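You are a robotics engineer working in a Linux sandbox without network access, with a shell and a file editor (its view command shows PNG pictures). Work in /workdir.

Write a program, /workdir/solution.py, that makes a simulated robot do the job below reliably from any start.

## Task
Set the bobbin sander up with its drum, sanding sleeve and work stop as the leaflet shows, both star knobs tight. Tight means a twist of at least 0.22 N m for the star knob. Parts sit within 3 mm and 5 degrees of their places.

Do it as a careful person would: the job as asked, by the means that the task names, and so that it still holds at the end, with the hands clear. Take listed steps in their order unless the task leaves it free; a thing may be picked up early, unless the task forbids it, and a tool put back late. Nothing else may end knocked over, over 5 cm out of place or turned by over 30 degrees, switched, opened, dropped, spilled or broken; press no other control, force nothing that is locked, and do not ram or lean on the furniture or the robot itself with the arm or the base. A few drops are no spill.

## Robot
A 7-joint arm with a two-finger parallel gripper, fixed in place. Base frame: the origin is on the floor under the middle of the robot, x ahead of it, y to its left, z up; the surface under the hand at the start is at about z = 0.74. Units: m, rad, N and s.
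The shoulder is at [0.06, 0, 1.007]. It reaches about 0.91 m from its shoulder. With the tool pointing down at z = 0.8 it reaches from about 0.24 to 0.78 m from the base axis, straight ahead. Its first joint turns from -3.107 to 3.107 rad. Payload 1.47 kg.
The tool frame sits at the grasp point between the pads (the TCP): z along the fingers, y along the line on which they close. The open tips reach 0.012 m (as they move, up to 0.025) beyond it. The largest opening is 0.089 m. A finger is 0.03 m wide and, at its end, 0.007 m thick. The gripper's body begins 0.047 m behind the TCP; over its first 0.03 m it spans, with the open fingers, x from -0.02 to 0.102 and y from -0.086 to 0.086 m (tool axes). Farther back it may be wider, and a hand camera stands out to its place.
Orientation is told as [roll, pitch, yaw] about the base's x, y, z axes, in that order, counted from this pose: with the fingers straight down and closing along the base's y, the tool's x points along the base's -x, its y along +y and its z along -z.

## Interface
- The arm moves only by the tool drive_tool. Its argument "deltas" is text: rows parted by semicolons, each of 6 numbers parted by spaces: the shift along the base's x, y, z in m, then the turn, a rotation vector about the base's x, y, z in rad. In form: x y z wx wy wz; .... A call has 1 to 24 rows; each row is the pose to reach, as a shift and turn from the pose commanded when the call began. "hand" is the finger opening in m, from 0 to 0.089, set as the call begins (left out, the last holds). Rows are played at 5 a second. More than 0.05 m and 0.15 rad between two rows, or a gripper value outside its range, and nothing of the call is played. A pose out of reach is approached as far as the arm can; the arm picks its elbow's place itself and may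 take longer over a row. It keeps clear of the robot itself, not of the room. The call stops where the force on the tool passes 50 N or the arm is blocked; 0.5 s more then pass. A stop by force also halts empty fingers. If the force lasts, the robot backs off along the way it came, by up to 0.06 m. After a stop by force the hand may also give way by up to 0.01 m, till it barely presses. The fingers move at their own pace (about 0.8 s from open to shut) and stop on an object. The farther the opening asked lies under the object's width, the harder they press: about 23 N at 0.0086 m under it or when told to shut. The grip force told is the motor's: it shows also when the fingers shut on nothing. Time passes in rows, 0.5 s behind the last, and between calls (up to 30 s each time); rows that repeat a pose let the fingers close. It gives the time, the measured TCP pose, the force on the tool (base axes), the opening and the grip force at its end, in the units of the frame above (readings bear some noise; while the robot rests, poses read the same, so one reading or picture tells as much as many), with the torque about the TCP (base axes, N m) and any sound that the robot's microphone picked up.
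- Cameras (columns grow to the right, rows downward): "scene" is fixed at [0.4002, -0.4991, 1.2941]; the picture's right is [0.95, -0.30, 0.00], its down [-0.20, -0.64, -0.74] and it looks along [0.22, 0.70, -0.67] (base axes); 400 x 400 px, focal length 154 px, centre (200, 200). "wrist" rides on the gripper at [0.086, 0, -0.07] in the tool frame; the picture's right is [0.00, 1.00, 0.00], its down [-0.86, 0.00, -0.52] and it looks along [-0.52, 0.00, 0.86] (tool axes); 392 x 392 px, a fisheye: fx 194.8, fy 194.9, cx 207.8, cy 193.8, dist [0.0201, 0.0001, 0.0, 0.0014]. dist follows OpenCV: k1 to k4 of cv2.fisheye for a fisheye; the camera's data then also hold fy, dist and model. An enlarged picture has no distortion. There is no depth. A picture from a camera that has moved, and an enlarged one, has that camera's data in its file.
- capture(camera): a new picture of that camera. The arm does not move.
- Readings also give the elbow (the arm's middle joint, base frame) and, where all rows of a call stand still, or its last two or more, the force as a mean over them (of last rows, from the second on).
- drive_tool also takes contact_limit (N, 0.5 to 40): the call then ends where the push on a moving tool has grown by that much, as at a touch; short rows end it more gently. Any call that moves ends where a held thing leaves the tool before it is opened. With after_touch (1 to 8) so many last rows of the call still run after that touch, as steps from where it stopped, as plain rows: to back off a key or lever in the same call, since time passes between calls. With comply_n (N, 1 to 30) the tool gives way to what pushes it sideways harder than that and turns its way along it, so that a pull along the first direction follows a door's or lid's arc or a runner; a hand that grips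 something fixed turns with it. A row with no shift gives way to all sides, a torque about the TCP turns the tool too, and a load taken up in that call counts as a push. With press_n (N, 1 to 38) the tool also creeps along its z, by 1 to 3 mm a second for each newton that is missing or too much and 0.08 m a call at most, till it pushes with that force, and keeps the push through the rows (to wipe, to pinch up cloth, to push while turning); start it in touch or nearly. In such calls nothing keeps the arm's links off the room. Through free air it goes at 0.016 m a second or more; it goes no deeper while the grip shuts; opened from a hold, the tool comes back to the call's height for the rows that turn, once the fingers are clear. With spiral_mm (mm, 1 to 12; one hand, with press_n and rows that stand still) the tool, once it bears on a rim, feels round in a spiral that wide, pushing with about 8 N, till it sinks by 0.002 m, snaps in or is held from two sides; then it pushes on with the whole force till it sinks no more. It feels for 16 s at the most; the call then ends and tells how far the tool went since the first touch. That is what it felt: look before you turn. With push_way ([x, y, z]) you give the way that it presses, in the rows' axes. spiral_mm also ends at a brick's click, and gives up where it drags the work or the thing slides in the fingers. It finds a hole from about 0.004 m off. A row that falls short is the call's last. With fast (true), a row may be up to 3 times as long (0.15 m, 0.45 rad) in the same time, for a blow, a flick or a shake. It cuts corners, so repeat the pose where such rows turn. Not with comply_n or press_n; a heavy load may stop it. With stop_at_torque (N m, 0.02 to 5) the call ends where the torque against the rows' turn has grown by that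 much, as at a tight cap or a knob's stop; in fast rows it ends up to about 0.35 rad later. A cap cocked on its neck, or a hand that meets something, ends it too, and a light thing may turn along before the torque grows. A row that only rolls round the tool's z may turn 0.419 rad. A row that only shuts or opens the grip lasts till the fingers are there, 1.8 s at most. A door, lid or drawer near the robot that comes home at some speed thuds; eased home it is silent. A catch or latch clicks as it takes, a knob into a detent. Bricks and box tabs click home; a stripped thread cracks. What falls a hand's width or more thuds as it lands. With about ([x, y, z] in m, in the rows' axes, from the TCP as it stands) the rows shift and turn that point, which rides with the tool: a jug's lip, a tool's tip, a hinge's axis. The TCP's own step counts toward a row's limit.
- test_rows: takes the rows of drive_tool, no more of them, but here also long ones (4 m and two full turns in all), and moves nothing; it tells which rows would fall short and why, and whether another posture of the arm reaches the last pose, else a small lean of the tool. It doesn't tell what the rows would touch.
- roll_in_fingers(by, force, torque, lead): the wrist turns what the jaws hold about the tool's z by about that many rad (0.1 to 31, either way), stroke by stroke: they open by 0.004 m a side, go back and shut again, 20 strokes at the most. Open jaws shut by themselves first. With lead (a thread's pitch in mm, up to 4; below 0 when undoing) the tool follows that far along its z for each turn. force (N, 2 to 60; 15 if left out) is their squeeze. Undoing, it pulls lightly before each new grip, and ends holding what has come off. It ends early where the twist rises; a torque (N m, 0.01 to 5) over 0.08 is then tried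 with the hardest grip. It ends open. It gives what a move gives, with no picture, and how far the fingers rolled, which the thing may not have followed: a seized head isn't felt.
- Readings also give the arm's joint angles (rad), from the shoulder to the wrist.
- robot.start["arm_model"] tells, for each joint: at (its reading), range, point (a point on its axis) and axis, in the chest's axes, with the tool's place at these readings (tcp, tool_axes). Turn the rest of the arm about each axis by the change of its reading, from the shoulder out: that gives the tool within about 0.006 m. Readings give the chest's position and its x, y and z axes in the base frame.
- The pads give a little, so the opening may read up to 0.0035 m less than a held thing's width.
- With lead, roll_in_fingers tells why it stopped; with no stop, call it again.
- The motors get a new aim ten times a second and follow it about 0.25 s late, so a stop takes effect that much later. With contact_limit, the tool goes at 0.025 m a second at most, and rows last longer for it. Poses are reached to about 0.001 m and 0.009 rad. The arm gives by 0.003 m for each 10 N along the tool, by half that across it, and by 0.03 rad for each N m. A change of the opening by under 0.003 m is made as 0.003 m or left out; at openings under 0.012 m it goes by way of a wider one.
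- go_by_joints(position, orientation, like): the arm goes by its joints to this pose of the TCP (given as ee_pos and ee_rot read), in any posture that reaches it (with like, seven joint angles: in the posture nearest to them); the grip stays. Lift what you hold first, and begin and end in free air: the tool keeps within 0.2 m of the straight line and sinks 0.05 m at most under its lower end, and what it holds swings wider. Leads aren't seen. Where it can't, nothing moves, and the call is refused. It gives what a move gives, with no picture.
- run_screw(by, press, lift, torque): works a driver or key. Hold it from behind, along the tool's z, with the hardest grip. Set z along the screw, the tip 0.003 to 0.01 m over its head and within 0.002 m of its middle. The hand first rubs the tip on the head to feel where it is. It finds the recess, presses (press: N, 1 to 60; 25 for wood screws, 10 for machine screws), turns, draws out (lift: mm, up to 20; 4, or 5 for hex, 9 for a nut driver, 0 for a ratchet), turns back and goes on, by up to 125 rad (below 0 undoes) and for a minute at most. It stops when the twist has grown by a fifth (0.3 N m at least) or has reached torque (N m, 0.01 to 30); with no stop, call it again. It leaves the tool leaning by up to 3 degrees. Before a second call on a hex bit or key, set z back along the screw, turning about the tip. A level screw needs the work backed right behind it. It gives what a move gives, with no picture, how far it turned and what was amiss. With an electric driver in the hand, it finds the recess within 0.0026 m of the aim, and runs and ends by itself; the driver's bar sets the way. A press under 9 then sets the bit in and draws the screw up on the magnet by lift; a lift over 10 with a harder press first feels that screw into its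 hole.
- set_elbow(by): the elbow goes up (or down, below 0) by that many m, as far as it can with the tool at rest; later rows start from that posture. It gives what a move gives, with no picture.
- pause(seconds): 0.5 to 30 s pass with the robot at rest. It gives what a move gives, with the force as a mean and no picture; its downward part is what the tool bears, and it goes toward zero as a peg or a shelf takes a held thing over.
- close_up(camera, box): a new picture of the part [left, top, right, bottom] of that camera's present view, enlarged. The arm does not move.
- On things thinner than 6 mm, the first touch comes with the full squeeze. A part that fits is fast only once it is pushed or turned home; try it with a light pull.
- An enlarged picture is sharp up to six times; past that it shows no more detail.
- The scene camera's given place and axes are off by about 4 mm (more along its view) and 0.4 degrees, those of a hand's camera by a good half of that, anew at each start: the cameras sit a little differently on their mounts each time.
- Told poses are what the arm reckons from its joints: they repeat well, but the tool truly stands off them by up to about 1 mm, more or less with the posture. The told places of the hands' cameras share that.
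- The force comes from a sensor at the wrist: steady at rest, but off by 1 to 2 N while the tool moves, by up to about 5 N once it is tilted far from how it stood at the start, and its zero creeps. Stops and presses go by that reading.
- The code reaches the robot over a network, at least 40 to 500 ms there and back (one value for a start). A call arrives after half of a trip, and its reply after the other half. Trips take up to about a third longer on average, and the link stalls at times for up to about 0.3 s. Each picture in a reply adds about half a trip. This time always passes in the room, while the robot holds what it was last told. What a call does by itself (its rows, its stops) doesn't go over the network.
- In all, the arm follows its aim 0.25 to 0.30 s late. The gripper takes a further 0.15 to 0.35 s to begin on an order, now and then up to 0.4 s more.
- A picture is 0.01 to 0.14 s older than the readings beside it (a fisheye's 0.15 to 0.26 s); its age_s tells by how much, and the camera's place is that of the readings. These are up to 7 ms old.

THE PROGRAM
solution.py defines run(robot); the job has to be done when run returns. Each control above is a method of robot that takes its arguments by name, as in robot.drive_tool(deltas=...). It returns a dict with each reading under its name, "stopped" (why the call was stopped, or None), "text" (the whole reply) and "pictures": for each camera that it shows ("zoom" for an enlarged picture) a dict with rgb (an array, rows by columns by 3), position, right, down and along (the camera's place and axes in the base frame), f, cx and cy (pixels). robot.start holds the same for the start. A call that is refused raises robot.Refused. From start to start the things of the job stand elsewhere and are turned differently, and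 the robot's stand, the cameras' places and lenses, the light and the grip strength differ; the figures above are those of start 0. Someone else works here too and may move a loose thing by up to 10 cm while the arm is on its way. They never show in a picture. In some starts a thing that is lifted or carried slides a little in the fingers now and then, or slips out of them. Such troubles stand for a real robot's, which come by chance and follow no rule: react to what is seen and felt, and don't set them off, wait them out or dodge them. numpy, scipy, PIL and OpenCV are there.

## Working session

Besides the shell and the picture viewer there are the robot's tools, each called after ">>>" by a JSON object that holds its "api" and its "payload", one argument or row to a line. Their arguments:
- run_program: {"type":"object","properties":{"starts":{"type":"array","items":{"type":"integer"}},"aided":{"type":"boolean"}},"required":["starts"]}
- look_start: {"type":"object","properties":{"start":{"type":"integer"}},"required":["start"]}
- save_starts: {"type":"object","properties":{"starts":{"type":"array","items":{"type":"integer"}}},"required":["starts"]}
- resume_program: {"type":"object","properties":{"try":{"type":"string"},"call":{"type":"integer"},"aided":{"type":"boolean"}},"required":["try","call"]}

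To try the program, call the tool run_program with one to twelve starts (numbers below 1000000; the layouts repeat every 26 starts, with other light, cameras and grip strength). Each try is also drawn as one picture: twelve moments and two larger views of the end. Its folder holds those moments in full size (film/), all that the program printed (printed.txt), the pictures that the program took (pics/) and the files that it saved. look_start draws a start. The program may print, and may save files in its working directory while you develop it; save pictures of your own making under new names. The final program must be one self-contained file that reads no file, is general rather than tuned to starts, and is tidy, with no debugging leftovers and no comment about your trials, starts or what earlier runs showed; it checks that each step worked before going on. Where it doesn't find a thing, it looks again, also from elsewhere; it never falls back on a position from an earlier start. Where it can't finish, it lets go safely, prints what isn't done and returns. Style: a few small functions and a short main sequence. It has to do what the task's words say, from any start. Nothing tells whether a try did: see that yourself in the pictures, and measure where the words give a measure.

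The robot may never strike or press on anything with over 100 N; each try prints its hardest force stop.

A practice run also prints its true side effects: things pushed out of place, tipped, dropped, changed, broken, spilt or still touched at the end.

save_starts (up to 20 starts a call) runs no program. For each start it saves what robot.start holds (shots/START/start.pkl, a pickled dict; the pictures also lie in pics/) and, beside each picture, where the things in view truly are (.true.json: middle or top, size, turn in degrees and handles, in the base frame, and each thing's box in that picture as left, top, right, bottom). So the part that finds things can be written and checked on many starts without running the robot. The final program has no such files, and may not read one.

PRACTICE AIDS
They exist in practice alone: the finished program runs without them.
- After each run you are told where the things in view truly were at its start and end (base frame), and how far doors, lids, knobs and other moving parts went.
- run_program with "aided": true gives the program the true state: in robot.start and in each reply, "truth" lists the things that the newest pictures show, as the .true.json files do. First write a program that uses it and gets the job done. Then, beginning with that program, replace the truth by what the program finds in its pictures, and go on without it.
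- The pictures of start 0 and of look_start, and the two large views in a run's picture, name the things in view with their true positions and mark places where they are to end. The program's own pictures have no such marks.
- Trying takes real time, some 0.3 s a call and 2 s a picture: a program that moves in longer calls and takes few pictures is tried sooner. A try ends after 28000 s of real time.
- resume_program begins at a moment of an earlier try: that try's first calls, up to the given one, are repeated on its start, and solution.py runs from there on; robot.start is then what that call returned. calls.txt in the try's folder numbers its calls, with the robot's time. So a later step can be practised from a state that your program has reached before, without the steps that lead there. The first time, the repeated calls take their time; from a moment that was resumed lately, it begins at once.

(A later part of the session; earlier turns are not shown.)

```bash
cd /workdir; cat dev/c_parts.py
```

```text
# ---------------------------------------------------------------- the parts
# A part's frame lies at its middle, with z up as it is fitted.

class Part:
    """A part's look: convex `pieces` give its outline, and `bores` are its holes, each by its two rims.
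    It looks the same after a turn by `period` (0 if it is round); `tilts` are the ways it can lie."""

    def __init__(self, name, count, colour, pieces, bores, period=0, tilts=(0,)):
        self.name, self.count, self.colour, self.pieces, self.bores = name, count, colour, pieces, bores
        self.period, self.tilts = period, tilts
        self.points = np.concatenate(pieces)
        self.half = np.abs(self.points).max(0)
        bulk = np.concatenate([self.points * (x, y, 1) for x, y in product((1, 0.66, 0.33, 0), (1, 0.5))])
        self.bulk = bulk[::len(bulk) // 400 * 2 + 1]


def turned(radius, half, chamfer):
    """The edges of a chamfered cylinder."""
    return np.concatenate([circle(radius - inset, side * (half - chamfer + inset), 72)
                           for inset in (0, chamfer) for side in (-1, 1)])


def bore(radius, half, x=0.0):
    return np.array([circle(radius, side * half) + (x, 0, 0) for side in (-1, 1)])


def star(scale, z):
    """The six-lobed outline of a knob's head."""
    points = circle(1.0, 0.0, 72)
    radius = 0.0186 + 0.0016 * np.cos(6 * np.arctan2(points[:, 1], points[:, 0]))
    return points * (scale * radius)[:, None] + z * UP


def oblong(half_x, half_y, z):
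    corners = np.array([[-1, -1], [1, -1], [1, 1], [-1, 1]]) * (half_x, half_y)
    return np.c_[corners, np.full(4, z)]


WASHER = Part("washer", 2, "steel", [turned(0.0266, 0.003, 0.0004)], [bore(0.0068, 0.0026)])
RING = Part("throat ring", 1, "red", [turned(0.0458, 0.004, 0.0008)], [bore(0.029, 0.0032)])
SUNK_RING = Part("throat ring", 1, "red", [circle(0.0467, 0.004)], RING.bores)
DRUM = Part("rubber drum", 1, "black", [turned(0.024, 0.045, 0.0015)], [bore(0.007, 0.0438)], 0, (0, np.pi / 2))
SLEEVE = Part("sanding sleeve", 1, "brown", [turned(0.027, 0.0448, 0.0)], [bore(0.025, 0.0448)], 0, (0, np.pi / 2))
KNOB = Part("star knob", 2, "black",
            [np.r_[star(0.91, 0.0135), star(1, 0.011), star(1, 0.002), star(0.88, -0.001)],
             np.r_[circle(0.0105, -0.0135), circle(0.0105, -0.001)]], [], np.pi / 3,
            (0, 1.1, np.pi / 2, np.pi))
STOP = Part("work stop", 1, "wood", [np.r_[oblong(0.07, 0.019, -0.011), oblong(0.07, 0.019, 0.011)]],
            [bore(0.0045, 0.011, side * HOLE_SPACING / 2) for side in (-1, 1)], np.pi)


# ---------------------------------------------------------------- fitting a part to a picture

def along_polygon(view, pose, corners, spacing):
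    """Points about `spacing` pixels apart on a closed polygon, and its outward normals in the picture."""
    closed = np.r_[corners, corners[:1]]
    run = np.r_[0, np.cumsum(np.linalg.norm(np.diff(view.project(apply(pose, closed)), axis=0), axis=1))]
    marks = np.linspace(0, run[-1], int(np.clip(run[-1] / spacing, 8, 160)), endpoint=False)
    points, ahead = (np.stack([np.interp(at, run, axis) for axis in closed.T], 1) for at in (marks, marks + 0.2))
    way = view.project(apply(pose, ahead)) - view.project(apply(pose, points))
    return points, np.c_[way[:, 1], -way[:, 0]] / (np.linalg.norm(way, axis=1, keepdims=True) + 1e-12)


def depth_in(view, pose, shape, points):
    """How many pixels these points lie within the outline of a convex shape, both in a part's frame."""
    outline = cv2.convexHull(view.project(apply(pose, shape)).astype(np.float32))
    return np.array([cv2.pointPolygonTest(outline, tuple(pixel), True) for pixel in view.project(apply(pose, points))])


def contour(view, part, pose):
    """The edges that a part in this pose would show: points in its frame, and normals in the picture."""
    spacing = 2 if view.dist is not None else 4
    curves = []
    for piece in part.pieces:
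        order = cv2.convexHull(view.project(apply(pose, piece)).astype(np.float32), returnPoints=False)[:, 0]
        points, normals = along_polygon(view, pose, piece[order], spacing)
        free = np.all([(depth_in(view, pose, other, points) < -1) | (other is piece) for other in part.pieces], axis=0)
        curves.append((points[free], normals[free]))
    for rims in part.bores:
        near, far = rims if apply(inverse(pose), view.eye)[2] < 0 else rims[::-1]
        edges = [along_polygon(view, pose, rim, spacing) for rim in (near, far)]
        through = [depth_in(view, pose, other, points) > 0 for other, (points, _) in zip((far, near), edges)]
        if np.concatenate(through).mean() > 0.3:
            curves += [(points[free], normals[free]) for (points, normals), free in zip(edges, through)]
        elif apply(inverse(pose), view.eye)[2] / near[0, 2] > 1.5:
            curves.append(edges[0])
    points, normals = (np.concatenate(column) for column in zip(*curves))
    keep = view.shows(apply(pose, points))
    return points[keep], normals[keep]


def edge_strength(image, pixels, normals, stride):
    """The colour change across each point, relative to the brightness there."""
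    outer, inner = (lookup(image, pixels + side * stride * normals) for side in (1, -1))
    return np.linalg.norm(outer - inner, axis=-1) / (np.linalg.norm(outer + inner, axis=-1) / 2 + 60)


def nearest_edges(image, pixels, normals, reach):
    """How far along each normal the clearest nearby edge lies, in pixels, and how clear it is from 0 to 1."""
    offsets = np.arange(-reach - 0.5, reach + 0.6, 0.5)
    line = pixels[:, None] + normals[:, None] * offsets[:, None]
    slope = np.linalg.norm(lookup(image, line + normals[:, None]) - lookup(image, line - normals[:, None]), axis=-1)
    peaks = (slope[:, 1:-1] >= slope[:, :-2]) & (slope[:, 1:-1] > slope[:, 2:])
    merit = np.sqrt(slope[:, 1:-1]) * peaks * np.exp(-0.5 * (offsets[1:-1] / reach) ** 2)
    best, row = merit.argmax(1) + 1, np.arange(len(pixels))
    offset = offsets[best] + 0.5 * np.clip(summit(*(slope[row, best + k] for k in (-1, 0, 1))), -1, 1)
    clear = ramp(edge_strength(image, pixels + normals * offset[:, None], normals, 1.5), 0.03, 0.12)
    return offset, clear * peaks.any(1)


def best_match(view, part, poses):
    """Of several nearby poses, the one whose contour lies best on the picture's edges."""
    points, normals = contour(view, part, poses[len(poses) // 2])
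    if len(points) < 10:
        return poses[len(poses) // 2]
    stride = 1.2 if view.dist is not None else 2.5
    image = cv2.GaussianBlur(view.rgb, (0, 0), 0.6 * stride)
    pixels = view.project(apply_all(poses, points))
    return poses[np.tanh(edge_strength(image, pixels, normals, stride) / 0.2).mean(1).argmax()]


def refine(view, part, pose, doubt, anchor=None):
    """Fits a pose to the picture's edges. `doubt` tells how far it may be from `anchor`: three shifts and three
    turns in the room's axes. Gives the pose and the share of its contour that lies on edges."""
    anchor = pose if anchor is None else anchor
    image = cv2.GaussianBlur(view.rgb, (0, 0), 0.8)
    for reach in (3, 2, 2, 1.5) if view.dist is not None else (8, 6, 4, 3, 2):
        points, normals = contour(view, part, pose)
        if len(points) < 10:
            return pose, 0.0
        pixels = view.project(apply(pose, points))
        offset, clear = nearest_edges(image, pixels, normals, reach)
        slopes = np.stack([np.sum((view.project(apply(nudged(pose, 1e-5 * axis), points)) - pixels) * normals, 1)
                           for axis in np.eye(6)], 1) / 1e-5
        strayed = np.r_[pose[:3, 3] - anchor[:3, 3], turn_between(anchor, pose)]
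        change = np.zeros(6)
        for _ in range(4):
            weight = 0.3 * clear / (1 + ((offset - slopes @ change) / (0.3 * reach)) ** 2)
            change = np.linalg.solve(slopes.T @ (slopes * weight[:, None]) + np.diag(np.power(doubt, -2.0)),
                                     slopes.T @ (weight * offset) - strayed / np.square(doubt))
        pose = nudged(pose, change)
    return pose, float(np.mean(clear * (np.abs(offset - slopes @ change) < 0.6 * reach)))
```

```bash
cd /workdir; cat dev/d_bench.py dev/e_moves.py
```

```text
# ---------------------------------------------------------------- finding things on the bench

CELL = 0.002
MAP_CORNER = np.array([-0.2, -0.7])
MAP_SHAPE = (850, 700)
SPOTS = grid(*(low + np.arange(0, count, 2) * CELL for low, count in zip(MAP_CORNER, MAP_SHAPE[::-1])), [TABLE_Z])
RACK_HEIGHT = 0.022
BOARD = ([oblong(0.078, 0.0875, 0.012)] + [circle(0.012) + (x, -0.0545, RACK_HEIGHT) for x in (-0.044, 0.044)]
         + [oblong(0.004, 0.042, RACK_HEIGHT) + (x, 0.042, 0) for x in (-0.024, 0.024)])
LEAFLET_SLOPE = np.array([0.186, 0.0, 0.265])
LEAFLET_HALF = np.array([0.0, 0.21, 0.0])
LOOSE = (RING, STOP, SLEEVE, DRUM, KNOB, WASHER)

Thing = namedtuple("Thing", "part pose")


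def cells(points):
    """Where points lie on the maps of the bench, as pixel positions."""
    return (np.asarray(points)[..., :2] - MAP_CORNER) / CELL + 0.5


def paint(image, pixels, value):
    """Fills the convex outline of some pixel positions."""
    outline = cv2.convexHull(np.clip(pixels - 0.5, -5000, 5000).astype(np.float32))
    cv2.fillConvexPoly(image, np.round(outline).astype(np.int32), float(value))


def table_top(views, table):
    """A map of the table top: the outline of the largest stretch of its colour."""
    seen = np.max([view.sample(colour_map(view, table, "table"), SPOTS) * view.shows(SPOTS) for view in views], 0)
    seen = cv2.erode((seen > 0.5).astype(np.uint8).reshape(-1, MAP_SHAPE[0] // 2), np.ones((5, 5), np.uint8))
    labels = cv2.connectedComponents(seen)[1].ravel()
    top = np.zeros(MAP_SHAPE, np.float32)
    paint(top, cells(SPOTS[labels == np.bincount(labels)[1:].argmax() + 1]), 1)
    return top


def leaflet_face(heights, sides):
    """Points on the leaflet, by shares of its slope and of its half width."""
    return grid(heights, sides) @ [LEAFLET_SLOPE, LEAFLET_HALF]


def find_leaflet(views, table, sander):
    """The pose of the middle of the leaflet's lower edge, which stands somewhere behind the sander."""
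    heights, sides = np.linspace(0.04, 0.7, 10), np.linspace(-0.95, 0.95, 15)
    inner = np.r_[leaflet_face([0.03], sides), leaflet_face(heights, [-0.96, 0.96]), leaflet_face([0.2, 0.5], sides)]
    outer = np.r_[leaflet_face([-0.03, -0.1], sides), leaflet_face(heights, [-1.06, 1.06])]
    papers = [colour_map(view, table, "paper") for view in views]
    for view, paper in zip(views, papers):
        paint(paper, view.project(apply(sander, PLATE)), 0)
    best = np.array([0.2, 0.0, 0.0])
    for spans in ((0.1, 0.2, 0.5), (0.02, 0.04, 0.1), (0.005, 0.01, 0.02)):
        tries = best + grid(*(np.linspace(-span, span, 13) for span in spans))
        poses = np.array([sander @ frame((x, y, -PLATE_HEIGHT), yaw * UP) for x, y, yaw in tries])
        score = sum(sign * view.sample(paper, apply_all(poses, points)).sum(1)
                    for view, paper in zip(views, papers) for sign, points in ((1, inner), (-1, outer)))
        best = tries[score.argmax()]
    return poses[score.argmax()]


def find_board(things):
    """The pose of the parts board, if the ring and the washers are seen at their places on it; else None."""
    rings, washers = ([pose[:2, 3] for part, pose in things if part is kind] for kind in (RING, WASHER))
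    if len(rings) + len(washers) < 3:
        return None
    way = rings[0] - np.mean(washers, axis=0)
    if abs(np.hypot(*way) - 0.0975) > 0.008 or abs(np.hypot(*np.subtract(*washers)) - 0.088) > 0.008:
        return None
    return frame((*(rings[0] - 0.44 * way), TABLE_Z), np.arctan2(-way[0], way[1]) * UP)


def rest_turns(part, tilt):
    """The ways in which a part can be turned when it rests on a level surface at this tilt."""
    span = part.period if tilt in (0, np.pi) else 2 * np.pi if part is KNOB else np.pi
    return [Rotation.from_euler("zyz", [part.period / 2 if tilt else 0, tilt, yaw]).as_matrix()
            for yaw in np.arange(0, max(span - 0.01, 0.01), 0.1 if part is STOP else 0.2)]


def on_plate(points):
    """Which of these middles of flat parts lie as high as on the sander's plate."""
    return points[..., 2] > TABLE_Z + PLATE_HEIGHT + 0.002


def outline_score(view, likeness, corners, camouflaged):
    """For each set of corners: the share of its outline that lies on an edge with the part's colour inside and
    another outside; the latter counts less where it is camouflaged, as steel is on the plate."""
    outmost = (view.project(corners) @ circle(1, count=16)[:, :2].T).argmax(1)
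    starts = np.take_along_axis(corners, outmost[..., None], 1)
    marks = view.project(np.linspace(starts, np.roll(starts, -1, 1), 7, axis=2)[:, :, 1::2])
    sides = marks[:, :, -1] - marks[:, :, 0]
    lengths = np.linalg.norm(sides, axis=-1) + 1e-9
    stride = np.maximum(1.5, 0.003 * view.focal[0] / np.linalg.norm(corners[:, 0] - view.eye, axis=1))
    normals = (sides[..., ::-1] * (1, -1) / lengths[..., None] * stride[:, None, None])[:, :, None]
    merit = lookup(likeness, marks - normals) * np.tanh(edge_strength(view.rgb, marks, normals, 1) / 0.12)
    merit *= 1 - lookup(likeness, marks + normals) * np.where(camouflaged, 0.25, 0.4)[:, None, None]
    return np.average(merit.mean(2), axis=1, weights=lengths)


def in_sight(view, points, slant=1.2):
    """Which points a wide view shows near and steeply enough for finding a part there."""
    rays = points - view.eye
    return view.shows(points) & (np.hypot(rays[..., 0], rays[..., 1]) < -slant * rays[..., 2])


def along_sight(view, pose, heights):
    """The poses that lie on one line of sight with this one, at the given heights."""
    ray = pose[:3, 3] - view.eye
    return np.array([shifted(pose, ray * (height - pose[2, 3]) / ray[2]) for height in heights])


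def best_rest(view, likeness, part, tilt, supports):
    """The pose of a part resting at this tilt that suits the picture best, and its score."""
    blobs = np.zeros(likeness.shape, np.uint8)
    cv2.drawContours(blobs, cv2.findContours((likeness > 0.4).astype(np.uint8), cv2.RETR_EXTERNAL,
                                             cv2.CHAIN_APPROX_SIMPLE)[0], -1, 1, -1)
    corners, turns = part.points[::max(1, len(part.points) // 50)], rest_turns(part, tilt)
    middles = supports - (part.points @ turns[0][2]).min() * UP
    middles = middles[view.sample(blobs, middles) > 0]
    middles = middles[in_sight(view, middles, 1.0 if tilt else 1.2)]
    best, found = 0.0, None
    for turn in turns:
        spots = middles[view.sample(blobs, middles[:, None] + 0.5 * corners[::3] @ turn.T).mean(1) > 0.8]
        if len(spots):
            scores = outline_score(view, likeness, spots[:, None] + corners @ turn.T, on_plate(spots) & (part is WASHER))
            if scores.max() > best:
                best, found = scores.max(), frame(spots[scores.argmax()], turn)
    return found, best


def resting_doubt(part, pose, height):
    """How unsure the pose of a resting part is: it may shift and turn on its surface."""
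    return np.array([0.004, 0.004, height, 0.003, 0.003, 0.15 if part.period or abs(pose[2, 2]) < 0.95 else 1e-4])


def settle(view, part, pose):
    """Fits a resting part to a picture; a flat one may also lie on pegs or rails."""
    racked = part in (WASHER, RING) and not (view.dist is not None and on_plate(pose[:3, 3]))
    doubt = resting_doubt(part, pose, 0.004 if racked else 0.0005)
    if racked and view.dist is not None:
        pose = refine(view, part, pose, doubt)[0]
        pose = best_match(view, part, along_sight(view, pose, TABLE_Z + np.arange(0.003, 0.034, 0.002)))
    if part is KNOB:
        pose = refine(view, part, pose, doubt)[0]
        fits = [refine(view, part, pose @ frame(turn=yaw * UP), doubt) for yaw in (-0.35, 0, 0.35)]
        return max(fits, key=lambda fit: fit[1])
    return refine(view, part, pose, doubt)


def likeliest(view, likeness, part, supports):
    """The likeliest pose of a part on one of these spots, standing rather than lying, and whether it is sure."""
    best, found, sure = 0.0, None, False
    for tilt in part.tilts:
        handicap = 0.1 if tilt else 0
        pose, score = best_rest(view, likeness, part, tilt, supports) if best < 1.75 else (None, 0)
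        if score >= 0.5:
            pose, quality = settle(view, part, pose)
            L("    spot", part.name, pose[:3, 3], round(pose[2, 2], 2), round(score, 2), round(quality, 2))  #D
            if score + quality - handicap > best:
                best, found = score + quality - handicap, pose
                sure = bool(quality > 0.45 and score + quality > (1.4 if part is KNOB else 1.15))
    return found, sure


def leaning(views, part, pose):
    """The best fit to these pictures of a part that leans on something."""
    fits = []
    for turn in np.r_[[(0, 0, 0)], circle(0.25, count=8)]:
        fit = nudged(pose, np.r_[0, 0, 0, turn]), 0
        for view in views:
            fit = refine(view, part, fit[0], np.array([0.008, 0.008, 0.008, 0.15, 0.15, 0.15]))
        fits.append(fit)
    return max(fits, key=lambda fit: fit[1])


class Bench:
    """What is known about the table and all that stands on it."""

    def __init__(self, table, sander, views):
        self.table, self.sander = table, sander
        self.top = table_top(views, table)
        self.leaflet = find_leaflet(views, table, sander)
        self.board = None
        self.loose, self.fitted, self.failed_grips = [], [], []

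    def supports(self, part):
        """The spots on which a part may rest: on the plate, on the table or, if flat, on the parts board."""
        spots = SPOTS[lookup(self.top, cells(SPOTS)) > 0]
        under_plate = np.all(np.abs(apply(inverse(self.sander), spots)[:, :2]) < PLATE_HALF, axis=1)
        levels = (0, RACK_HEIGHT) if part in (WASHER, RING) else (0,)
        return np.concatenate([spots[under_plate] + PLATE_HEIGHT * UP] + [spots[~under_plate] + z * UP for z in levels])

    def spot(self, view):
        """The loose parts that a wide view shows."""
        free = np.ones(view.rgb.shape[:2], np.float32)
        for side in np.arange(-1, 1, 0.1):
            paint(free, view.project(apply(self.leaflet, leaflet_face(np.linspace(0.03, 1, 9), [side, side + 0.1]))), 0)
        for part, pose in self.fitted:
            paint(free, view.project(apply(pose, part.points)), 0)
        found = []
        for part in LOOSE:
            likeness, supports = colour_map(view, self.table, part.colour), self.supports(part)
            if part is STOP and self.board is not None:
                paint(likeness, view.project(apply(self.board, BOARD[0])), 0)
            missing, doubtful = self.left(part), 0
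            while missing and doubtful < (3 if part is WASHER else 2):
                pose, sure = likeliest(view, likeness * free, part, supports)
                if pose is None:
                    break
                paint(free if sure else likeness, view.project(apply(pose, part.points)), 0)
                found += [Thing(part, pose)] * sure
                missing, doubtful = missing - sure, doubtful + (not sure)
        return found

    def update(self, view):
        """Takes in what a wide view shows, and gives that; what it does not show is remembered."""
        seen = self.spot(view)
        board = find_board(seen)
        self.board = self.board if board is None else board
        unseen = [old for old in self.loose
                  if not any(new.part is old.part and distance(new.pose, old.pose) < 0.04 for new in seen)]
        known = seen + sorted(unseen, key=lambda thing: in_sight(view, thing.pose[:3, 3]))
        self.loose = [thing for part in LOOSE for thing in [one for one in known if one.part is part][:self.left(part)]]
        return seen

    def left(self, part):
        return part.count - sum(thing.part is part for thing in self.fitted)

    def forget(self, thing):
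        self.loose = [other for other in self.loose if other.part is not thing.part
                      or distance(other.pose, thing.pose) > 0.03]

    def others(self, thing):
        """All parts but this one."""
        return [other for other in self.loose + self.fitted if distance(other.pose, thing.pose) > 0.015]

    def clearance(self, things):
        """A map of how far each spot of the bare table lies from its edge and from all that stands on it."""
        bare = (self.relief(things) < TABLE_Z + 0.001) & (self.top > 0)
        return CELL * cv2.distanceTransform(bare.astype(np.uint8), cv2.DIST_L2, 5)

    def relief(self, things):
        """A map of heights: the table, the sander, the leaflet, the parts board and these things."""
        posts = [circle(radius) + tip for radius, tip in ((0.0065, SPINDLE_TIP), (0.004, STUD_TIP), (0.004, PIN_TIP))]
        shapes = [apply(self.sander, points) for points in [PLATE] + posts]
        shapes += [apply(self.leaflet, leaflet_face([low, low + 0.05], [-1.04, 1.04])) for low in np.arange(0, 1, 0.05)]
        shapes += [apply(self.board, points) for points in BOARD if self.board is not None]
        shapes += [apply(pose, part.points) for part, pose in things]
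        heights = np.full(MAP_SHAPE, TABLE_Z, np.float32)
        for points in sorted(shapes, key=lambda points: points[:, 2].max()):
            paint(heights, cells(points), points[:, 2].max())
        return heights


# ---------------------------------------------------------------- keeping clear

FREE_HEIGHT = TABLE_Z + 0.105
CARRY_GAP = 0.02


def widened(heights, gap):
    """A map of heights with all that stands on the table made wider by `gap`."""
    size = 2 * round(gap / CELL) + 1
    return cv2.dilate(heights, cv2.getStructuringElement(cv2.MORPH_ELLIPSE, (size, size)))


def heights_at(heights, points):
    column, row = np.clip(cells(points).astype(int), 0, np.array(MAP_SHAPE[::-1]) - 1).T
    return heights[row, column]


def headroom(heights, points):
    """How far the lowest of these points lies above a map of heights."""
    return (points[:, 2] - heights_at(heights, points)).min()


class Room:
    """Judges poses of the hand by the arm's reach and by the room that they leave to what stands above `floor`."""

    def __init__(self, heights, floor=TABLE_Z):
        self.heights, self.tight = heights, widened(heights, 0.002)
        self.layers = [widened(heights, gap) + gap * (widened(heights, gap) > floor + 0.003)
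                       for gap in (0.006, 0.012, 0.02)]

    def strain(self, pose, points):
        """0 for an easy pose, more for an awkward one, and infinite for one that cannot be taken."""
        outer, inner = reach_margin(pose), body_margin(pose)
        if min(outer, inner) < 0.004 or pose[2, 2] > -0.55:
            return np.inf
        facing, points = arm_terms(pose)[3], arm_points(pose, points)
        if abs(facing) > 2.6 or headroom(self.tight, points) < 0.0005:
            return np.inf
        cramped = sum(cost for cost, layer in zip((2, 1, 0.3), self.layers) if headroom(layer, points) < 0)
        return cramped + 0.2 * facing ** 2 + ramp(outer, 0.02, 0.004) + ramp(inner, 0.075, 0.004)

    def best(self, choices):
        """Of (cost, pose, points, anything more), the one of least cost and strain; None if none can be taken."""
        best, least = None, np.inf
        for choice in sorted(choices, key=lambda choice: choice[0]):
            if choice[0] >= least:
                break
            total = choice[0] + self.strain(*choice[1:3])
            if total < least:
                best, least = choice, total
        return best


def route(start, goal, points, heights, loaded):
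    """Poses that lead round the arm's base from start to goal, with the points above the map of heights.
    A `loaded` hand rises no earlier than it has to, and leans less where the arm would swing."""
    first, last = arm_terms(start), arm_terms(goal)
    count = int(np.linalg.norm((last - first) / (0.018, 0.018 / max(first[0], last[0]), 0.1, 0.1, 0.1, 0.1))) + 2
    routes = []
    for bow in (0, 0.04, 0.08, 0.12) if count > 8 else (0,):
        terms = np.linspace(first, last, count)
        terms[:, 0] -= np.clip(terms[:, 0] - 0.38, 0, bow * np.sqrt(np.abs(np.sin(np.linspace(0, np.pi, count)))))
        if loaded:
            terms[1:-1, 2] = min(first[2], last[2])
            for term in terms[1:]:
                while swing_margin(arm_pose(*term)) < 0:
                    term[4] -= 0.02
        needed = np.array([term[2] - min(0, headroom(heights, arm_points(arm_pose(*term), points))) for term in terms])
        terms[:, 2] = np.max([needed, np.r_[needed[0], needed[:-1]], np.r_[needed[1:], needed[-1]]], axis=0)
        cost = terms[:, 2].mean() + 0.15 * bow
        routes.append((cost, [within_reach(arm_pose(*term)) for term in terms]))
    return min(routes, key=lambda choice: choice[0])[1]


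def fly(arm, heights, goal):
    """Lifts and opens the empty hand and takes it to a pose, above the height of all loose parts, since they may
    have been moved. Tells why it stopped short, or None."""
    poses = route(arm.pose, goal, hand_points(arm.width, OPEN), np.maximum(heights, FREE_HEIGHT), False)
    stopped = arm.width < OPEN - 0.003 and arm.move(poses[0])
    return stopped or arm.follow(poses + [goal], hand=OPEN)


def travel(arm, bench, goal):
    """Takes the hand to a pose in free air. A held part is carried slowly and low, so that it can't fall far, but
    with room to slide. With the hand empty, an arm whose joints have wound up goes by way of its home pose."""
    heights = widened(bench.relief(bench.loose + bench.fitted), 0.016) + (CARRY_GAP if arm.load else 0.012)
    if arm.load:
        points = np.r_[hand_points(arm.width), apply(inverse(arm.hold), arm.load.bulk)]
        stopped = arm.follow(route(arm.pose, goal, points, heights, True) + [goal], contact_limit=10)
    else:
        if max(abs(arm.reading["joint angles"][joint]) for joint in (2, 4)) > 1.1:
            fly(arm, heights, arm_pose(0.45, bearing(arm.position), 1.1, lean=0.7))
            if arm.position[2] > 1.0:
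                arm.go_home(bearing(arm.position))
        stopped = fly(arm, heights, goal)
    if stopped:
        raise Trouble(f"the arm stopped on its way: {stopped}")
```

```bash
cd /workdir; cat dev/f_take.py
```

```text
# ---------------------------------------------------------------- looking round

def lookout(sander, side):
    """A pose from which the camera overlooks the bench to one side of the sander."""
    return arm_pose(0.46, bearing(apply(sander, (0, side, 0))), 1.06, lean=0.45)


def survey(arm):
    """Finds the sander, calibrates the arm and its camera on it, and takes stock of the bench."""
    for angle in (0.35, 0.9, -0.2, 0.6, 0.1):
        arm.go_home(angle)
        views = [arm.look()]
        table = table_colour(arm.wide)
        sander = spot_sander(arm.wide, table)
        if sander is None:
            continue
        above = sander[:3, 3] + 0.19 * UP
        poses = [hand_pose(above, bearing(above) + facing, lean)
                 for facing, lean in ((0, 0.7), (1, 0), (2, 0), (0, 0), (-2, 0), (-1, 0))]
        for pose in poses + [lookout(sander, side) for side in (-0.3, 0.0, 0.27)]:
            arm.move(within_reach(pose))
            views.append(arm.look())
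        fit = calibrate(views, table)
        if fit:
            arm.errors, sander = fit
            bench = Bench(table, sander, views[-3:])
            for index in (-2, -3, -1):
                bench.update(views[index])
            return bench
    raise Trouble("the sander is not seen clearly")


def find(arm, bench, part):
    """The nearest loose part of this kind; if none is known, the arm looks round for one."""
    for side in (-0.3, 0.27, 0.0, -0.55, 0.5, None):
        things = [thing for thing in bench.loose if thing.part is part]
        if things:
            return min(things, key=lambda thing: distance(thing.pose, arm.pose))
        if side is None:
            raise Trouble(f"no {part.name} is seen")
        travel(arm, bench, lookout(bench.sander, side))
        bench.update(arm.look())


# ---------------------------------------------------------------- taking a part

# The width between the pads and the opening asked for the grip (the sleeve has to stay round); then, the best first:
# the openings for the approach, the points to grip in the part's frame, how far the pads' lowest corner goes under
# them, and the leans of the hand.
Handling = namedtuple("Handling", "width shut openings points depths leans")
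HANDLING = {
    WASHER: Handling(0.054, 0.043, (0.068, 0.061), [(0, 0, 0)], (0.008, 0.002), (0.7, 0.9, 0.35, 0)),
    RING: Handling(0.0175, 0.0065, (0.034, 0.026), [(0, 0.0375, 0), (0, -0.0375, 0)], (0.002,), (0.8, 0.9, 0.35, 0)),
    DRUM: Handling(0.048, 0.039, (0.07, 0.056), [(0, 0, 0.031)], (0.015,), (0, 0.35, 0.7, 0.9, -0.7)),
    SLEEVE: Handling(0.054, 0.05, (0.074, 0.062), [(0, 0, 0.031)], (0.015,), (0, 0.35, 0.7, 0.9, -0.7)),
    KNOB: Handling(0.035, 0.024, (0.056, 0.045), [(0, 0, 0.006)], (0.008,), (0, 0.35, 0.7, 0.9)),
    STOP: Handling(0.038, 0.027, (0.058, 0.045), [(0, 0, 0), (-0.025, 0, 0), (-0.055, 0, 0)], (0.007, -0.001),
                   (0.7, 0.35, 0.9, 0)),
}
# More holds for toppled parts, each by its lean and by where the point to grip then lies in tool axes.
RIGHTING = {KNOB: ((1.1, (0, 0, 0.018)), (1.5, (0, 0, 0.016)), (-0.6, (0, 0, 0.019)), (-2.2, (-0.013, 0, 0.02))),
            DRUM: ((1.5, (0.031, 0, 0.01)),), SLEEVE: ((1.5, (0.031, 0, 0.01)),)}
Grip = namedtuple("Grip", "hand part opening")


def pad_point(width, lean, depth):
    """The point in tool axes that lies midway across the pads, `depth` above their lowest corner."""
    sine = abs(np.sin(lean))
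    run = min(0.016, depth / (2 * sine + 1e-9))
    return np.array([np.sign(lean) * (run - 0.016), 0, tip_reach(width) - (depth - run * sine) / np.cos(lean)])


def remoteness(points):
    """How far these points lie outside the belt round the arm in which the hand can take things in any way."""
    return np.maximum(np.abs(radius_of(points) - 0.54) - 0.12, 0)


def holds(part, spot):
    """The ways to hold a part at this spot, as (cost, the hand's pose in the part's frame). A work stop that lies
    crosswise and far off is only reached with the hand rolled."""
    way = HANDLING[part]
    rolls = (0, 0.15, -0.15, 0.3, -0.3, 0.45, -0.45) if part is STOP and remoteness(spot) > 0.05 else (0,)
    for point, depth, lean, roll in product(way.points, way.depths, way.leans, rolls):
        hand = hand_pose((0, 0, 0), 0, lean, roll)
        hand[:3, 3] = point + 0.022 * abs(roll) * UP - apply(hand, pad_point(way.width, lean, depth))
        yield 0.7 * way.leans.index(lean) + 3 * way.depths.index(depth) + 20 * abs(point[0]) + 8 * abs(roll), hand
    for lean, between in RIGHTING.get(part, ()):
        hand = hand_pose((0, 0, 0), 0, lean)
        yield 2 + abs(lean), shifted(hand, way.points[0] - apply(hand, between))


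def yaws(period):
    return [frame(turn=yaw * UP) for yaw in np.arange(0, 2 * np.pi - 0.01, period or np.pi / 18)]


def choose_hold(bench, thing, step):
    """The best grip for taking a thing, or None; if possible one in which it can be fitted without a regrip."""
    part, pose = thing
    way = HANDLING[part]
    room = Room(bench.relief(bench.others(thing)), apply(pose, part.points)[:, 2].min())
    at_sander = step.room(bench, bench.others(thing))
    ends = [pose, pose @ frame(turn=(np.pi, 0, 0))] if part in (DRUM, SLEEVE) else [pose]
    sides = [end @ yaw for end in ends for yaw in yaws(part.period if abs(pose[2, 2]) > 0.8 else 0)]
    sides = [side for side in sides if abs(side[2, 1]) < min(abs(other[2, 1]) for other in sides) + 0.12]
    choices = []
    for cost, hold in holds(part, pose[:3, 3]):
        fitting = step.release(bench, at_sander, hold)
        cost += min(fitting[0], 3) if fitting else 6
        for side, opening in product(sides, way.openings):
            grip = Grip(side @ hold, side, opening)
            tried = sum(np.abs(grip.hand - hand).max() < 0.25 and distance(grip.hand, hand) < 0.01
                        for hand in bench.failed_grips)
            total = cost + 1.5 * way.openings.index(opening) + 3 * tried
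            choices.append((total, grip.hand, hand_points(way.width, opening), grip))
    best = room.best(choices)
    L("    hold", part.name, *([round(best[0], 2), arm_terms(best[1]), best[3][2:], round(reach_margin(best[1]), 3)] if best else ["NONE"]))  #D
    return best and best[3]


def close_look(arm, bench, part, pose):
    """A resting part's pose from an enlarged picture, and how well it fits. It lies level on the nearest surface
    under it, unless the picture clearly shows it to lean."""
    view = arm.zoom(apply(pose, 1.15 * part.points))
    pose, quality = settle(view, part, pose)
    if part is KNOB and quality < 0.6:
        other, sure = likeliest(view, colour_map(view, bench.table, part.colour), part, bench.supports(part))
        pose = other if sure else pose
    gaps = apply(pose, part.points)[:, 2].min() - heights_at(bench.relief([]), apply(pose, part.bulk))
    height = pose[2, 3] - min(gaps, key=abs)
    level, quality = refine(view, part, along_sight(view, pose, [height])[0], resting_doubt(part, pose, 0.002))
    if quality < (0.45 if part is KNOB else 0.75):
        tilted, better = leaning((arm.wide, view), part, pose)
        if better > max(0.7, quality + 0.15) and apply(tilted, part.points)[:, 2].min() > TABLE_Z - 0.002:
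            return tilted, better
    return along_sight(view, level, [height])[0], quality


def over(pose):
    """The pose from which the hand goes down to this one."""
    lowest = apply(pose, hand_points(OPEN / 2))[:, 2].min()
    return within_reach(raised(pose, max(0.04, FREE_HEIGHT + 0.005 - lowest)))


def vantage(bench, thing, step):
    """A pose from which a loose part is seen well; if possible, the one over its grip. A knob is seen from straight
    above, since at a slant it looks the same whether it stands or lies."""
    grip, spot = thing.part is not KNOB and choose_hold(bench, thing, step), thing.pose[:3, 3]
    if grip and arm_terms(grip.hand)[4] > -0.3:
        return over(grip.hand)
    poses = [over(hand_pose(spot, bearing(spot) + facing, 0.6)) for facing in np.linspace(-2.4, 2.4, 9)]
    best = Room(bench.relief(bench.fitted)).best([(0, pose, hand_points(OPEN)) for pose in poses])
    return best[1] if best else raised(poses[4], 0.1)


def approach(arm, bench, step):
    """Brings the open hand over a loose part and measures where the part lies."""
    part = step.part
    for _ in range(6):
        thing = find(arm, bench, part)
        travel(arm, bench, vantage(bench, thing, step))
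        seen = [new for new in bench.update(arm.look()) if new.part is part and distance(new.pose, thing.pose) < 0.035]
        pose, quality = close_look(arm, bench, part, (seen[0] if seen else thing).pose)
        D("close" if seen else "unseen", part, pose, quality)  #D
        if quality > (0.45 if seen else 0.7):
            return Thing(part, pose)
        bench.forget(thing)
    raise Trouble(f"the {part.name} is not seen clearly")


def choose_drag(bench, thing):
    """The pose in which the shut fingers touch a part's top, and a short way that leads it to a better spot."""
    points, clearance = apply(thing.pose, thing.part.bulk), bench.clearance(bench.others(thing))

    def merit(way):
        gaps = np.minimum(lookup(clearance, cells(points + np.outer((0.5, 1), way)[:, None])), 0.03)
        return 2 * gaps.mean() - 0.5 * np.mean(gaps < 0.002) - remoteness(thing.pose[:3, 3] + way)

    way = max(circle(0.03, count=24), key=merit)
    top = np.r_[apply(thing.pose, HANDLING[thing.part].points[0])[:2], points[:, 2].max()]
    hands = [hand_pose((0, 0, 0), facing, lean) for facing in np.arange(24) * np.pi / 12 for lean in (0, 0.7, 0.95)]
    hands = [shifted(hand, top + 0.003 * UP - apply(hand, pad_point(0, arm_terms(hand)[4], 0))) for hand in hands]
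    room = Room(bench.relief(bench.others(thing)))
    best = room.best([(arm_terms(hand)[4] + room.strain(shifted(hand, way), hand_points(0)), hand, hand_points(0))
                      for hand in hands])
    if best is None:
        raise Trouble(f"the hand cannot get at the {thing.part.name}")
    return raised(best[1], -0.003), way


def drag_clear(arm, bench, thing):
    """Presses the shut fingers on a part that is hemmed in or too far off, and draws it onto free table."""
    touch, way = choose_drag(bench, thing)
    L("    drag", arm_terms(touch), way)  #D
    travel(arm, bench, over(touch))
    arm.set_fingers(0)
    arm.follow([raised(touch, 0.013), raised(touch, -0.005)], step=0.01, contact_limit=4)
    arm.move(shifted(arm.pose, way), step=0.003, press_n=6, push_way=[0, 0, -1])
    arm.move(raised(arm.pose, 0.02))


def straddle(arm, bench, part, grip):
    """Lowers the open fingers round a part, checks that it still lies there and centres them on it."""
    if distance(arm.pose, over(grip.hand)) > 0.01 or np.linalg.norm(turn_between(arm.pose, grip.hand)) > 0.1:
        travel(arm, bench, over(grip.hand))
    arm.set_fingers(grip.opening)
    arm.follow([within_reach(raised(grip.hand, 0.04)), grip.hand], contact_limit=4)
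    if distance(arm.pose, grip.hand) > 0.003:
        raise Trouble(f"the fingers touched something beside the {part.name}")
    arm.look()
    found, quality = close_look(arm, bench, part, grip.part)
    D("between", part, found, quality)  #D
    tipped = np.linalg.norm((found - grip.part)[:3, 2])
    if quality < 0.45 or distance(found, grip.part) > 0.005 or tipped > (0.4 if part is KNOB else 0.15):
        raise Trouble(f"the {part.name} does not lie between the fingers as expected")
    arm.move(shifted(grip.hand, (found - grip.part)[:3, 3] * (1, 1, 0)), contact_limit=4)


def take(arm, bench, step):
    """Grips and lifts a loose part."""
    part, way = step.part, HANDLING[step.part]
    thing = approach(arm, bench, step)
    grip = choose_hold(bench, thing, step)
    if grip is None or len(bench.failed_grips) > 2:
        bench.failed_grips.clear()
        drag_clear(arm, bench, thing)
        raise Trouble(f"the {part.name} had to be drawn clear")
    bench.failed_grips.append(grip.hand)
    straddle(arm, bench, part, grip)
    arm.set_fingers(way.shut)
    if not max(way.shut + 0.0015, way.width - 0.005) < arm.width < way.width + 0.007:
        arm.set_fingers(grip.opening)
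        raise Trouble(f"the fingers did not close on the {part.name}")
    bench.failed_grips.clear()
    bench.forget(thing)
    arm.load, arm.hold = part, inverse(grip.part) @ grip.hand
    if arm.move(within_reach(raised(arm.pose, 0.014)), step=0.007):
        raise Trouble(f"the {part.name} was not lifted")


def release(arm):
    """Opens the fingers just enough to let go."""
    arm.set_fingers(min(arm.width + 0.009, OPEN))


def set_down(arm, bench):
    """Stands the held part on a free spot where the hand can take it in any way; if the hold does not allow that,
    the part is laid on its side."""
    part, things = arm.load, bench.loose + bench.fitted
    merit = (np.minimum(lookup(bench.clearance(things), cells(SPOTS)), 0.11) - remoteness(SPOTS)
             - 0.25 * np.abs(radius_of(SPOTS) - 0.5) - 0.1 * np.linalg.norm(SPOTS - arm.position, axis=1))
    choices = []
    for yaw, tilt in product(yaws(0), (0, 0.17, 0.57, -1.6) if part is KNOB else part.tilts):
        rest = yaw @ frame(turn=(0, tilt, 0))
        rest[:3, 3] = SPOTS[merit.argmax()] - apply(rest, part.points)[:, 2].min() * UP
        hand = raised(rest @ arm.hold, 0.004)
        choices.append((40 * abs(tilt) + 2 * (swing_margin(hand) < 0), hand, hand_points(arm.width), rest))
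    best = Room(bench.relief(things)).best(choices)
    if best is None:
        raise Trouble(f"there is no room to set the {part.name} down")
    travel(arm, bench, raised(best[1], 0.012))
    L("    setdown", arm_terms(best[1]), best[0], best[3][:3, 3]); T(arm)  #D
    arm.move(raised(best[1], -0.012), step=0.003, contact_limit=2)
    T(arm)  #D
    release(arm)
    T(arm)  #D
    bench.loose.append(Thing(part, best[3]))
```

```bash
cd /workdir; cat dev/g_fit.py dev/z_main.py; cat dev/ex14.py dev/ex6.py
```

```text
# ---------------------------------------------------------------- fitting a part

TWIST = 0.4
THREAD_PITCH = 1.25

# The middle of a seat, how far over it the part is seen, and the part's axis.
Sighting = namedtuple("Sighting", "centre height axis")


class Step:
    """A step of the leaflet: a part goes down over the post with this `tip` to its `seat`, both in the sander's
    frame. The fingers let go of it `drop` above the seat."""

    def __init__(self, name, part, seat, tip, drop):
        self.name, self.part, self.seat, self.drop = name, part, frame(seat), drop
        self.entry = tip[2] + part.half[2] - seat[2]

    def room(self, bench, things):
        """The room that these things leave the hand at the seat; it works close to those on the same axis."""
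        seat = bench.sander @ self.seat
        return Room(bench.relief([thing for thing in things if np.linalg.norm((thing.pose - seat)[:2, 3]) > 0.05]))

    def release(self, bench, room, hold):
        """The best (cost, hand's pose, points, part's seat in the sander's frame, drop) for letting go from this
        hold. The wrist of a leaning hand may flip on the way, which shortens its reach."""
        lean, roll = arm_terms(hold)[4:]
        if abs(roll) > 0.01 or lean < -0.01 or (self.part is KNOB and lean > 0.01):
            return None
        points = hand_points(HANDLING[self.part].width + 0.008)
        choices = []
        for yaw in yaws(np.pi if self.part is STOP else np.pi / 9):
            hand = bench.sander @ self.seat @ yaw @ hold
            if reach_margin(raised(hand, self.entry + 0.008)) > 0.004 and swing_margin(hand) > 0:
                risk = 1.5 * (lean > 0.5 and reach_margin(raised(hand, self.entry + CARRY_GAP), flipped=True) < 0.004)
                choices += [(risk + 100 * (drop - self.drop), raised(hand, drop + 0.003), points, self.seat @ yaw, drop)
                            for drop in ((self.drop, 0.07) if self.part is WASHER else (self.drop,))]
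        return room.best(choices)


STEPS = (
    Step("lower washer", WASHER, (0, 0, -0.013), SPINDLE_TIP, 0.02),
    Step("throat ring", RING, (0, 0, -0.004), SPINDLE_TIP, 0.008),
    Step("rubber drum", DRUM, (0, 0, 0.035), SPINDLE_TIP, 0.0),
    Step("sanding sleeve", SLEEVE, (0, 0, 0.035), SPINDLE_TIP, 0.0),
    Step("upper washer", WASHER, (0, 0, 0.083), SPINDLE_TIP, 0.006),
    Step("spindle's star knob", KNOB, (0, 0, 0.0995), SPINDLE_TIP, 0.008),
    Step("work stop", STOP, (0, STUD_TIP[1], 0.011), STUD_TIP, 0.0),
    Step("stud's star knob", KNOB, (*STUD_TIP[:2], 0.0355), STUD_TIP, 0.008),
)


def squeezed(part, width):
    """The look of a part between the pads: the drum and the sleeve give in the grip."""
    if part not in (DRUM, SLEEVE):
        return part
    share = min(1, (width + 0.0003) / (2 * part.half[1]))
    scale = np.array([1 + (1 - share) / 3, share, 1])
    return Part(part.name, part.count, part.colour, [piece * scale for piece in part.pieces],
                [rims * scale for rims in part.bores])


def measure_hold(arm):
    """Brings the hold up to date from the newest look and an enlarged picture; the part may have slid."""
    part = squeezed(arm.load, arm.width)
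    expected = arm.pose @ inverse(arm.hold)
    doubt = np.array([0.002, 0.002, 0.002, 0.02, 0.02, 0.03 if arm.load.period else 1e-4])
    pads = arm.pose @ frame((0, 0, tip_reach(arm.width) - 0.01))
    slides = grid(np.linspace(-0.012, 0.012, 13), np.linspace(-0.012, 0.012, 13), np.linspace(-0.3, 0.3, 13))
    slid = best_match(arm.wide, part, np.array([pads @ frame((x, 0, z), (0, turn, 0)) @ inverse(pads) @ expected
                                                for x, z, turn in slides]))
    guesses = [refine(arm.wide, part, guess, doubt)[0] for guess in (expected, slid)]
    view = arm.zoom(np.concatenate([apply(guess, part.points) for guess in guesses]))
    (pose, quality), other = (refine(view, part, guess, doubt) for guess in guesses)
    if other[1] > quality + 0.05:
        pose, quality = other
    D("held", arm.load, pose, quality, expected)  #D
    if quality < 0.5:
        raise Trouble(f"the {part.name} is not seen in the fingers")
    arm.hold = inverse(pose) @ arm.pose


def line_up(arm, bench, seat, height):
    """Steers the held part to `height` over its seat; gives the hand's pose with the part seated."""
    for _ in range(4):
        sander = sander_in(arm.look(), bench.sander)
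        measure_hold(arm)
        seated = sander @ seat @ arm.hold
        miss = np.linalg.norm((arm.pose @ inverse(arm.hold) - sander @ seat)[:2, 3])
        turn = np.linalg.norm(turn_between(arm.pose, seated))
        L("    line_up", round(miss * 1000, 2), round(turn, 3), (sander - bench.sander)[:3, 3] * 1000)  #D
        if miss < 0.0007 and turn < 0.02:
            break
        arm.move(raised(seated, height), contact_limit=4)
    return seated


def lower(arm, goal):
    """Lowers the hand by feel to a pose. Where the part catches on an edge, it tries again a little to each side.
    Tells whether it got down."""
    pattern = np.r_[[(0, 0, 0)], circle(0.001, count=6)[[0, 3, 1, 4, 2, 5]], circle(0.002, count=9)]
    tries = 0
    while tries < len(pattern):
        aim, before = shifted(goal, pattern[tries]), arm.position[2]
        if tries:
            arm.follow([raised(arm.pose, 0.002), raised(aim, before + 0.002 - aim[2, 3])])
        arm.move(aim, step=0.01, contact_limit=4)
        L("    left", round(1000 * (arm.position[2] - goal[2, 3]), 1), "try", tries, arm.reading["wrist_force"])  #D
        if arm.position[2] < goal[2, 3] + 0.004:
            return True
        goal, tries = (aim, 0) if arm.position[2] < before - 0.004 else (goal, tries + 1)
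    return False


def put_on(arm, bench, step):
    """Carries the held part to the sander, lowers it over its post and lets go."""
    room = step.room(bench, bench.loose + bench.fitted)
    choice = step.release(bench, room, arm.hold)
    if choice is None:
        raise Trouble(f"the {step.name} needs another hold")
    seat, drop = choice[3:]
    hover = step.entry + 0.008
    travel(arm, bench, within_reach(raised(bench.sander @ seat @ arm.hold, step.entry + CARRY_GAP)))
    for _ in range(2):
        seated = line_up(arm, bench, seat, hover)
        if headroom(room.heights, arm_points(raised(seated, drop + 0.006), hand_points(arm.width))) < 0:
            raise Trouble(f"the {step.name} has slid too far in the fingers")
        if step.part is RING and lower(arm, raised(seated, 0.018)):
            seated = line_up(arm, bench, seat, 0.018)
            seated = shifted(seated, globals().get("ERR", (0, 0, 0)))  #D
        if lower(arm, raised(seated, drop - 0.001)):
            D("lowered", step.part, arm.pose @ inverse(arm.hold), 0, look=arm)  #D
            return release(arm)
        arm.move(raised(seated, hover), step=0.01)
    raise Trouble(f"the {step.name} does not go on")


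def seen_at(view, table, step, seat):
    """What an enlarged picture of its seat shows of a step's part; None if it is not there."""
    part = SUNK_RING if step.part is RING else step.part
    doubt = np.array([0.001, 0.001, 0.003, 0.005, 0.005, 0.1 if part.period else 1e-4])
    guesses = [seat] if part is not KNOB else [raised(seat, z) @ frame(turn=yaw * UP)
                                               for z in (0, step.drop) for yaw in (-0.39, -0.13, 0.13, 0.39)]
    pose, quality = max((refine(view, part, guess, doubt) for guess in guesses), key=lambda fit: fit[1])
    points, normals = contour(view, Part(part.name, 1, part.colour, part.pieces, []), pose)
    colour = lookup(colour_map(view, table, part.colour), view.project(apply(pose, points)) - 8 * normals).mean()
    D("check", step.part, pose, quality, seat); L("    colour", round(colour, 2))  #D
    if min(quality, colour) < 0.3 or quality + colour < 1.05 or np.linalg.norm((pose - seat)[:2, 3]) > 0.005:
        return None
    tilted, better = leaning([view], RING, seat) if step.part is RING else (pose, 0)
    L("    tilted", tilted[:3, 3] - seat[:3, 3], np.degrees(tilted[:2, 2]), better) if better else 0  #D
    askew = better > quality + 0.03 and tilted[2, 2] < np.cos(0.07)
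    return Sighting(seat[:3, 3], (tilted if askew else pose)[2, 3] - seat[2, 3], tilted[:3, 2])


def inspect(arm, bench, step):
    """Looks at a step's place from above, and from another side if its part does not show."""
    centre = apply(bench.sander, step.seat[:3, 3])
    for facing in bearing(centre) + np.array([0, 0.6]):
        travel(arm, bench, within_reach(hand_pose((*centre[:2], bench.sander[2, 3] + 0.165), facing)))
        seat = sander_in(arm.look(), bench.sander) @ step.seat
        view = arm.zoom(apply(seat, np.r_[step.part.points, 1.5 * step.part.points]))
        sighting = seen_at(view, bench.table, step, seat)
        if sighting:
            return sighting
    bench.update(arm.wide)


def press_home(arm, bench, step, sighting):
    """Presses the higher side of the ring down into its recess with the shut fingers."""
    centre = sighting.centre + step.part.half[2] * UP
    side = np.arctan2(-sighting.axis[1], -sighting.axis[0])
    facing = min(side + np.pi / 2, side - np.pi / 2, key=lambda angle: abs(wrap(angle - bearing(centre))))
    hand = hand_pose((0, 0, 0), facing, 0.8)
    hand[:3, 3] = centre - apply(hand, pad_point(0, 0.8, 0))
    outward = np.array([np.cos(side), np.sin(side), 0])
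    over_it, on_it, home = (shifted(hand, radius * outward + z * UP)
                            for radius, z in ((0.042, 0.1), (0.042, 0.012), (0.037, -0.003)))
    travel(arm, bench, raised(over_it, 0.03))
    arm.set_fingers(0)
    arm.follow([on_it, home], step=0.01, contact_limit=8)
    arm.follow([on_it, over_it])


def tighten(arm, bench, step, sighting):
    """Screws a knob down in half turns, till the twist has twice risen to TWIST."""
    centre, height, _ = sighting
    angle = bearing(centre)
    first = np.pi / 2
    if step.seat[1, 3]:
        spindle = bench.sander[:2, 3] - centre[:2]
        first = np.clip(wrap(np.arctan2(spindle[1], spindle[0]) - angle) + np.pi + 0.8, first, 2.9)
    travel(arm, bench, hand_pose(centre + 0.07 * UP, angle + first))
    arm.set_fingers(0.054)
    grip = hand_pose(centre + (height + 0.023) * UP, angle + first)
    arm.move(grip, step=0.01, contact_limit=4)
    if distance(arm.pose, grip) > 0.004:
        raise Trouble(f"the fingers touched something beside the {step.name}")
    for _ in range(24):
        stops = 0
        while "torque asked" in (arm.call("roll_in_fingers", by=np.pi, torque=TWIST, lead=THREAD_PITCH) or ""):
            stops += 1
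            if stops == 2:
                L("    strokes", _)  #D
                return
        height = max(0, height - THREAD_PITCH / 2000)
        arm.follow([hand_pose(centre + (height + 0.023) * UP, angle + facing)
                    for facing in np.linspace(arm_terms(arm.pose)[3], first, 4)], hand=0.054)
    raise Trouble(f"the {step.name} does not get tight")


def carry_out(arm, bench, step, afresh):
    """One attempt at a step. After a mishap it first looks whether the part has got onto its post."""
    sighting = None if afresh else inspect(arm, bench, step)
    if not sighting:
        take(arm, bench, step)
        put_on(arm, bench, step)
        sighting = inspect(arm, bench, step)
    if sighting and step.part in (RING, KNOB):
        (press_home if step.part is RING else tighten)(arm, bench, step, sighting)
        sighting = inspect(arm, bench, step)
    if not sighting or sighting.height > 0.005:
        raise Trouble(f"the {step.name} is not on its seat")


def let_go(arm, bench):
    """Frees the hand after a mishap: a part that it still holds is stood on the table."""
    try:
        if arm.load:
            set_down(arm, bench)
    except MISHAPS as trouble:
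        print(f"Setting down was cut short, as {trouble}.")
        if arm.load:
            arm.load = None
            arm.move(raised(arm.pose, -0.2), step=0.005, contact_limit=3)
            release(arm)


def fit(arm, bench, step):
    """Does a step of the leaflet, with fresh attempts after mishaps."""
    for attempt in range(20):
        try:
            carry_out(arm, bench, step, attempt == 0)
            bench.fitted.append(Thing(step.part, bench.sander @ step.seat))
            return
        except MISHAPS as trouble:
            print(f"Trying again, as {trouble}.")
            L("TROUBLE", trouble); T(arm)  #D
            let_go(arm, bench)
    raise Trouble(f"the {step.name} could not be fitted")




# ---------------------------------------------------------------- the job

def run(robot):
    robot = Spy(robot)  #D
    arm, remaining = Arm(robot), list(STEPS)
    try:
        bench = survey(arm)
        keep(arm, bench)  #D
        while remaining:
            L("STEP", remaining[0].name)  #D
            fit(arm, bench, remaining[0])
            remaining.pop(0)
        print("The sander is set up.")
    except MISHAPS as trouble:
        print(f"Stopped, as {trouble}. Not done:", ", ".join(step.name for step in remaining))
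    with suppress(Trouble):
        arm.move(within_reach(raised(arm.pose, max(0, 1.02 - arm.position[2]))))
# practice only: lets go of parts at a random point of their carry, to exercise the recovery
exec(open('/workdir/dev/params.txt').read(),globals())
_put_on=put_on; _dropped=set(); _rng=[None]
def put_on(arm,bench,step):
    choice = step.release(bench, step.room(bench, bench.loose + bench.fitted), arm.hold)
    if choice is not None and step.name not in _dropped:
        _dropped.add(step.name)
        if _rng[0].random()<CHANCE and STEPS.index(step) in WHICH:
            goal=within_reach(raised(bench.sander @ choice[3] @ arm.hold, step.entry + CARRY_GAP))
            heights = widened(bench.relief(bench.loose + bench.fitted), 0.016) + CARRY_GAP
            points = np.r_[hand_points(arm.width), apply(inverse(arm.hold), arm.load.bulk)]
            poses=route(arm.pose, goal, points, heights, True) + [goal]
            run_=np.cumsum([distance(a,b) for a,b in zip([arm.pose]+poses,poses)])
            k=int(np.searchsorted(run_,_rng[0].random()*run_[-1]))
            arm.follow(poses[:k+1],contact_limit=10)
            L('    DROP',step.name,'at',(arm.pose@inverse(arm.hold))[:3,3],'of',k,len(poses))
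            arm.set_fingers(min(arm.width+0.008,OPEN))
            raise Trouble(f'the {step.name} was let go in practice')
    _put_on(arm,bench,step)
def run(robot):
    _rng[0]=np.random.default_rng(SEED+int(abs(robot.start['ee_pos'][0]*1e4+robot.start['ee_pos'][1]*1e7)))
    robot = Spy(robot)
    arm, remaining = Arm(robot), list(STEPS)
    try:
        bench = survey(arm)
        keep(arm, bench)
        while remaining:
            L("STEP", remaining[0].name)
            fit(arm, bench, remaining[0])
            keep(arm, bench)
            remaining.pop(0)
        print("The sander is set up.")
    except MISHAPS as trouble:
        print(f"Stopped, as {trouble}. Not done:", ", ".join(step.name for step in remaining))
    with suppress(Trouble):
        arm.move(within_reach(raised(arm.pose, max(0, 1.02 - arm.position[2]))))
def restore(robot, run_name, done):
    data=_pickle.load(open('/workdir/runs/'+run_name+'/data.pkl','rb')); B=Bench.__new__(Bench)
    robot = Spy(robot)
    if 'arm_model' not in robot.start: robot.start=dict(robot.start,arm_model=data['model'])
    arm = Arm(robot)
    B.table,B.sander,B.top,B.leaflet,B.loose=data['table'],data['S'],data['top'].astype(np.float32),data['leaflet'],[]
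    B.board,B.failed_grips=data.get('board'),[]
    B.fitted=[Thing(s.part,B.sander@s.seat) for s in STEPS[:done]]
    arm.errors=data['errors'] if 'errors' in data else np.r_[np.zeros(7),data['mount'][:3,3],Rotation.from_matrix(data['mount'][:3,:3]).as_rotvec()]; keep(arm,B)
    return arm,B
def run(robot):
    exec(open('/workdir/dev/params.txt').read(),globals())
    arm,bench=restore(robot,RUN,DONE)
    for step in STEPS[DONE:DONE+COUNT]:
        L("STEP",step.name)
        fit(arm,bench,step)
```

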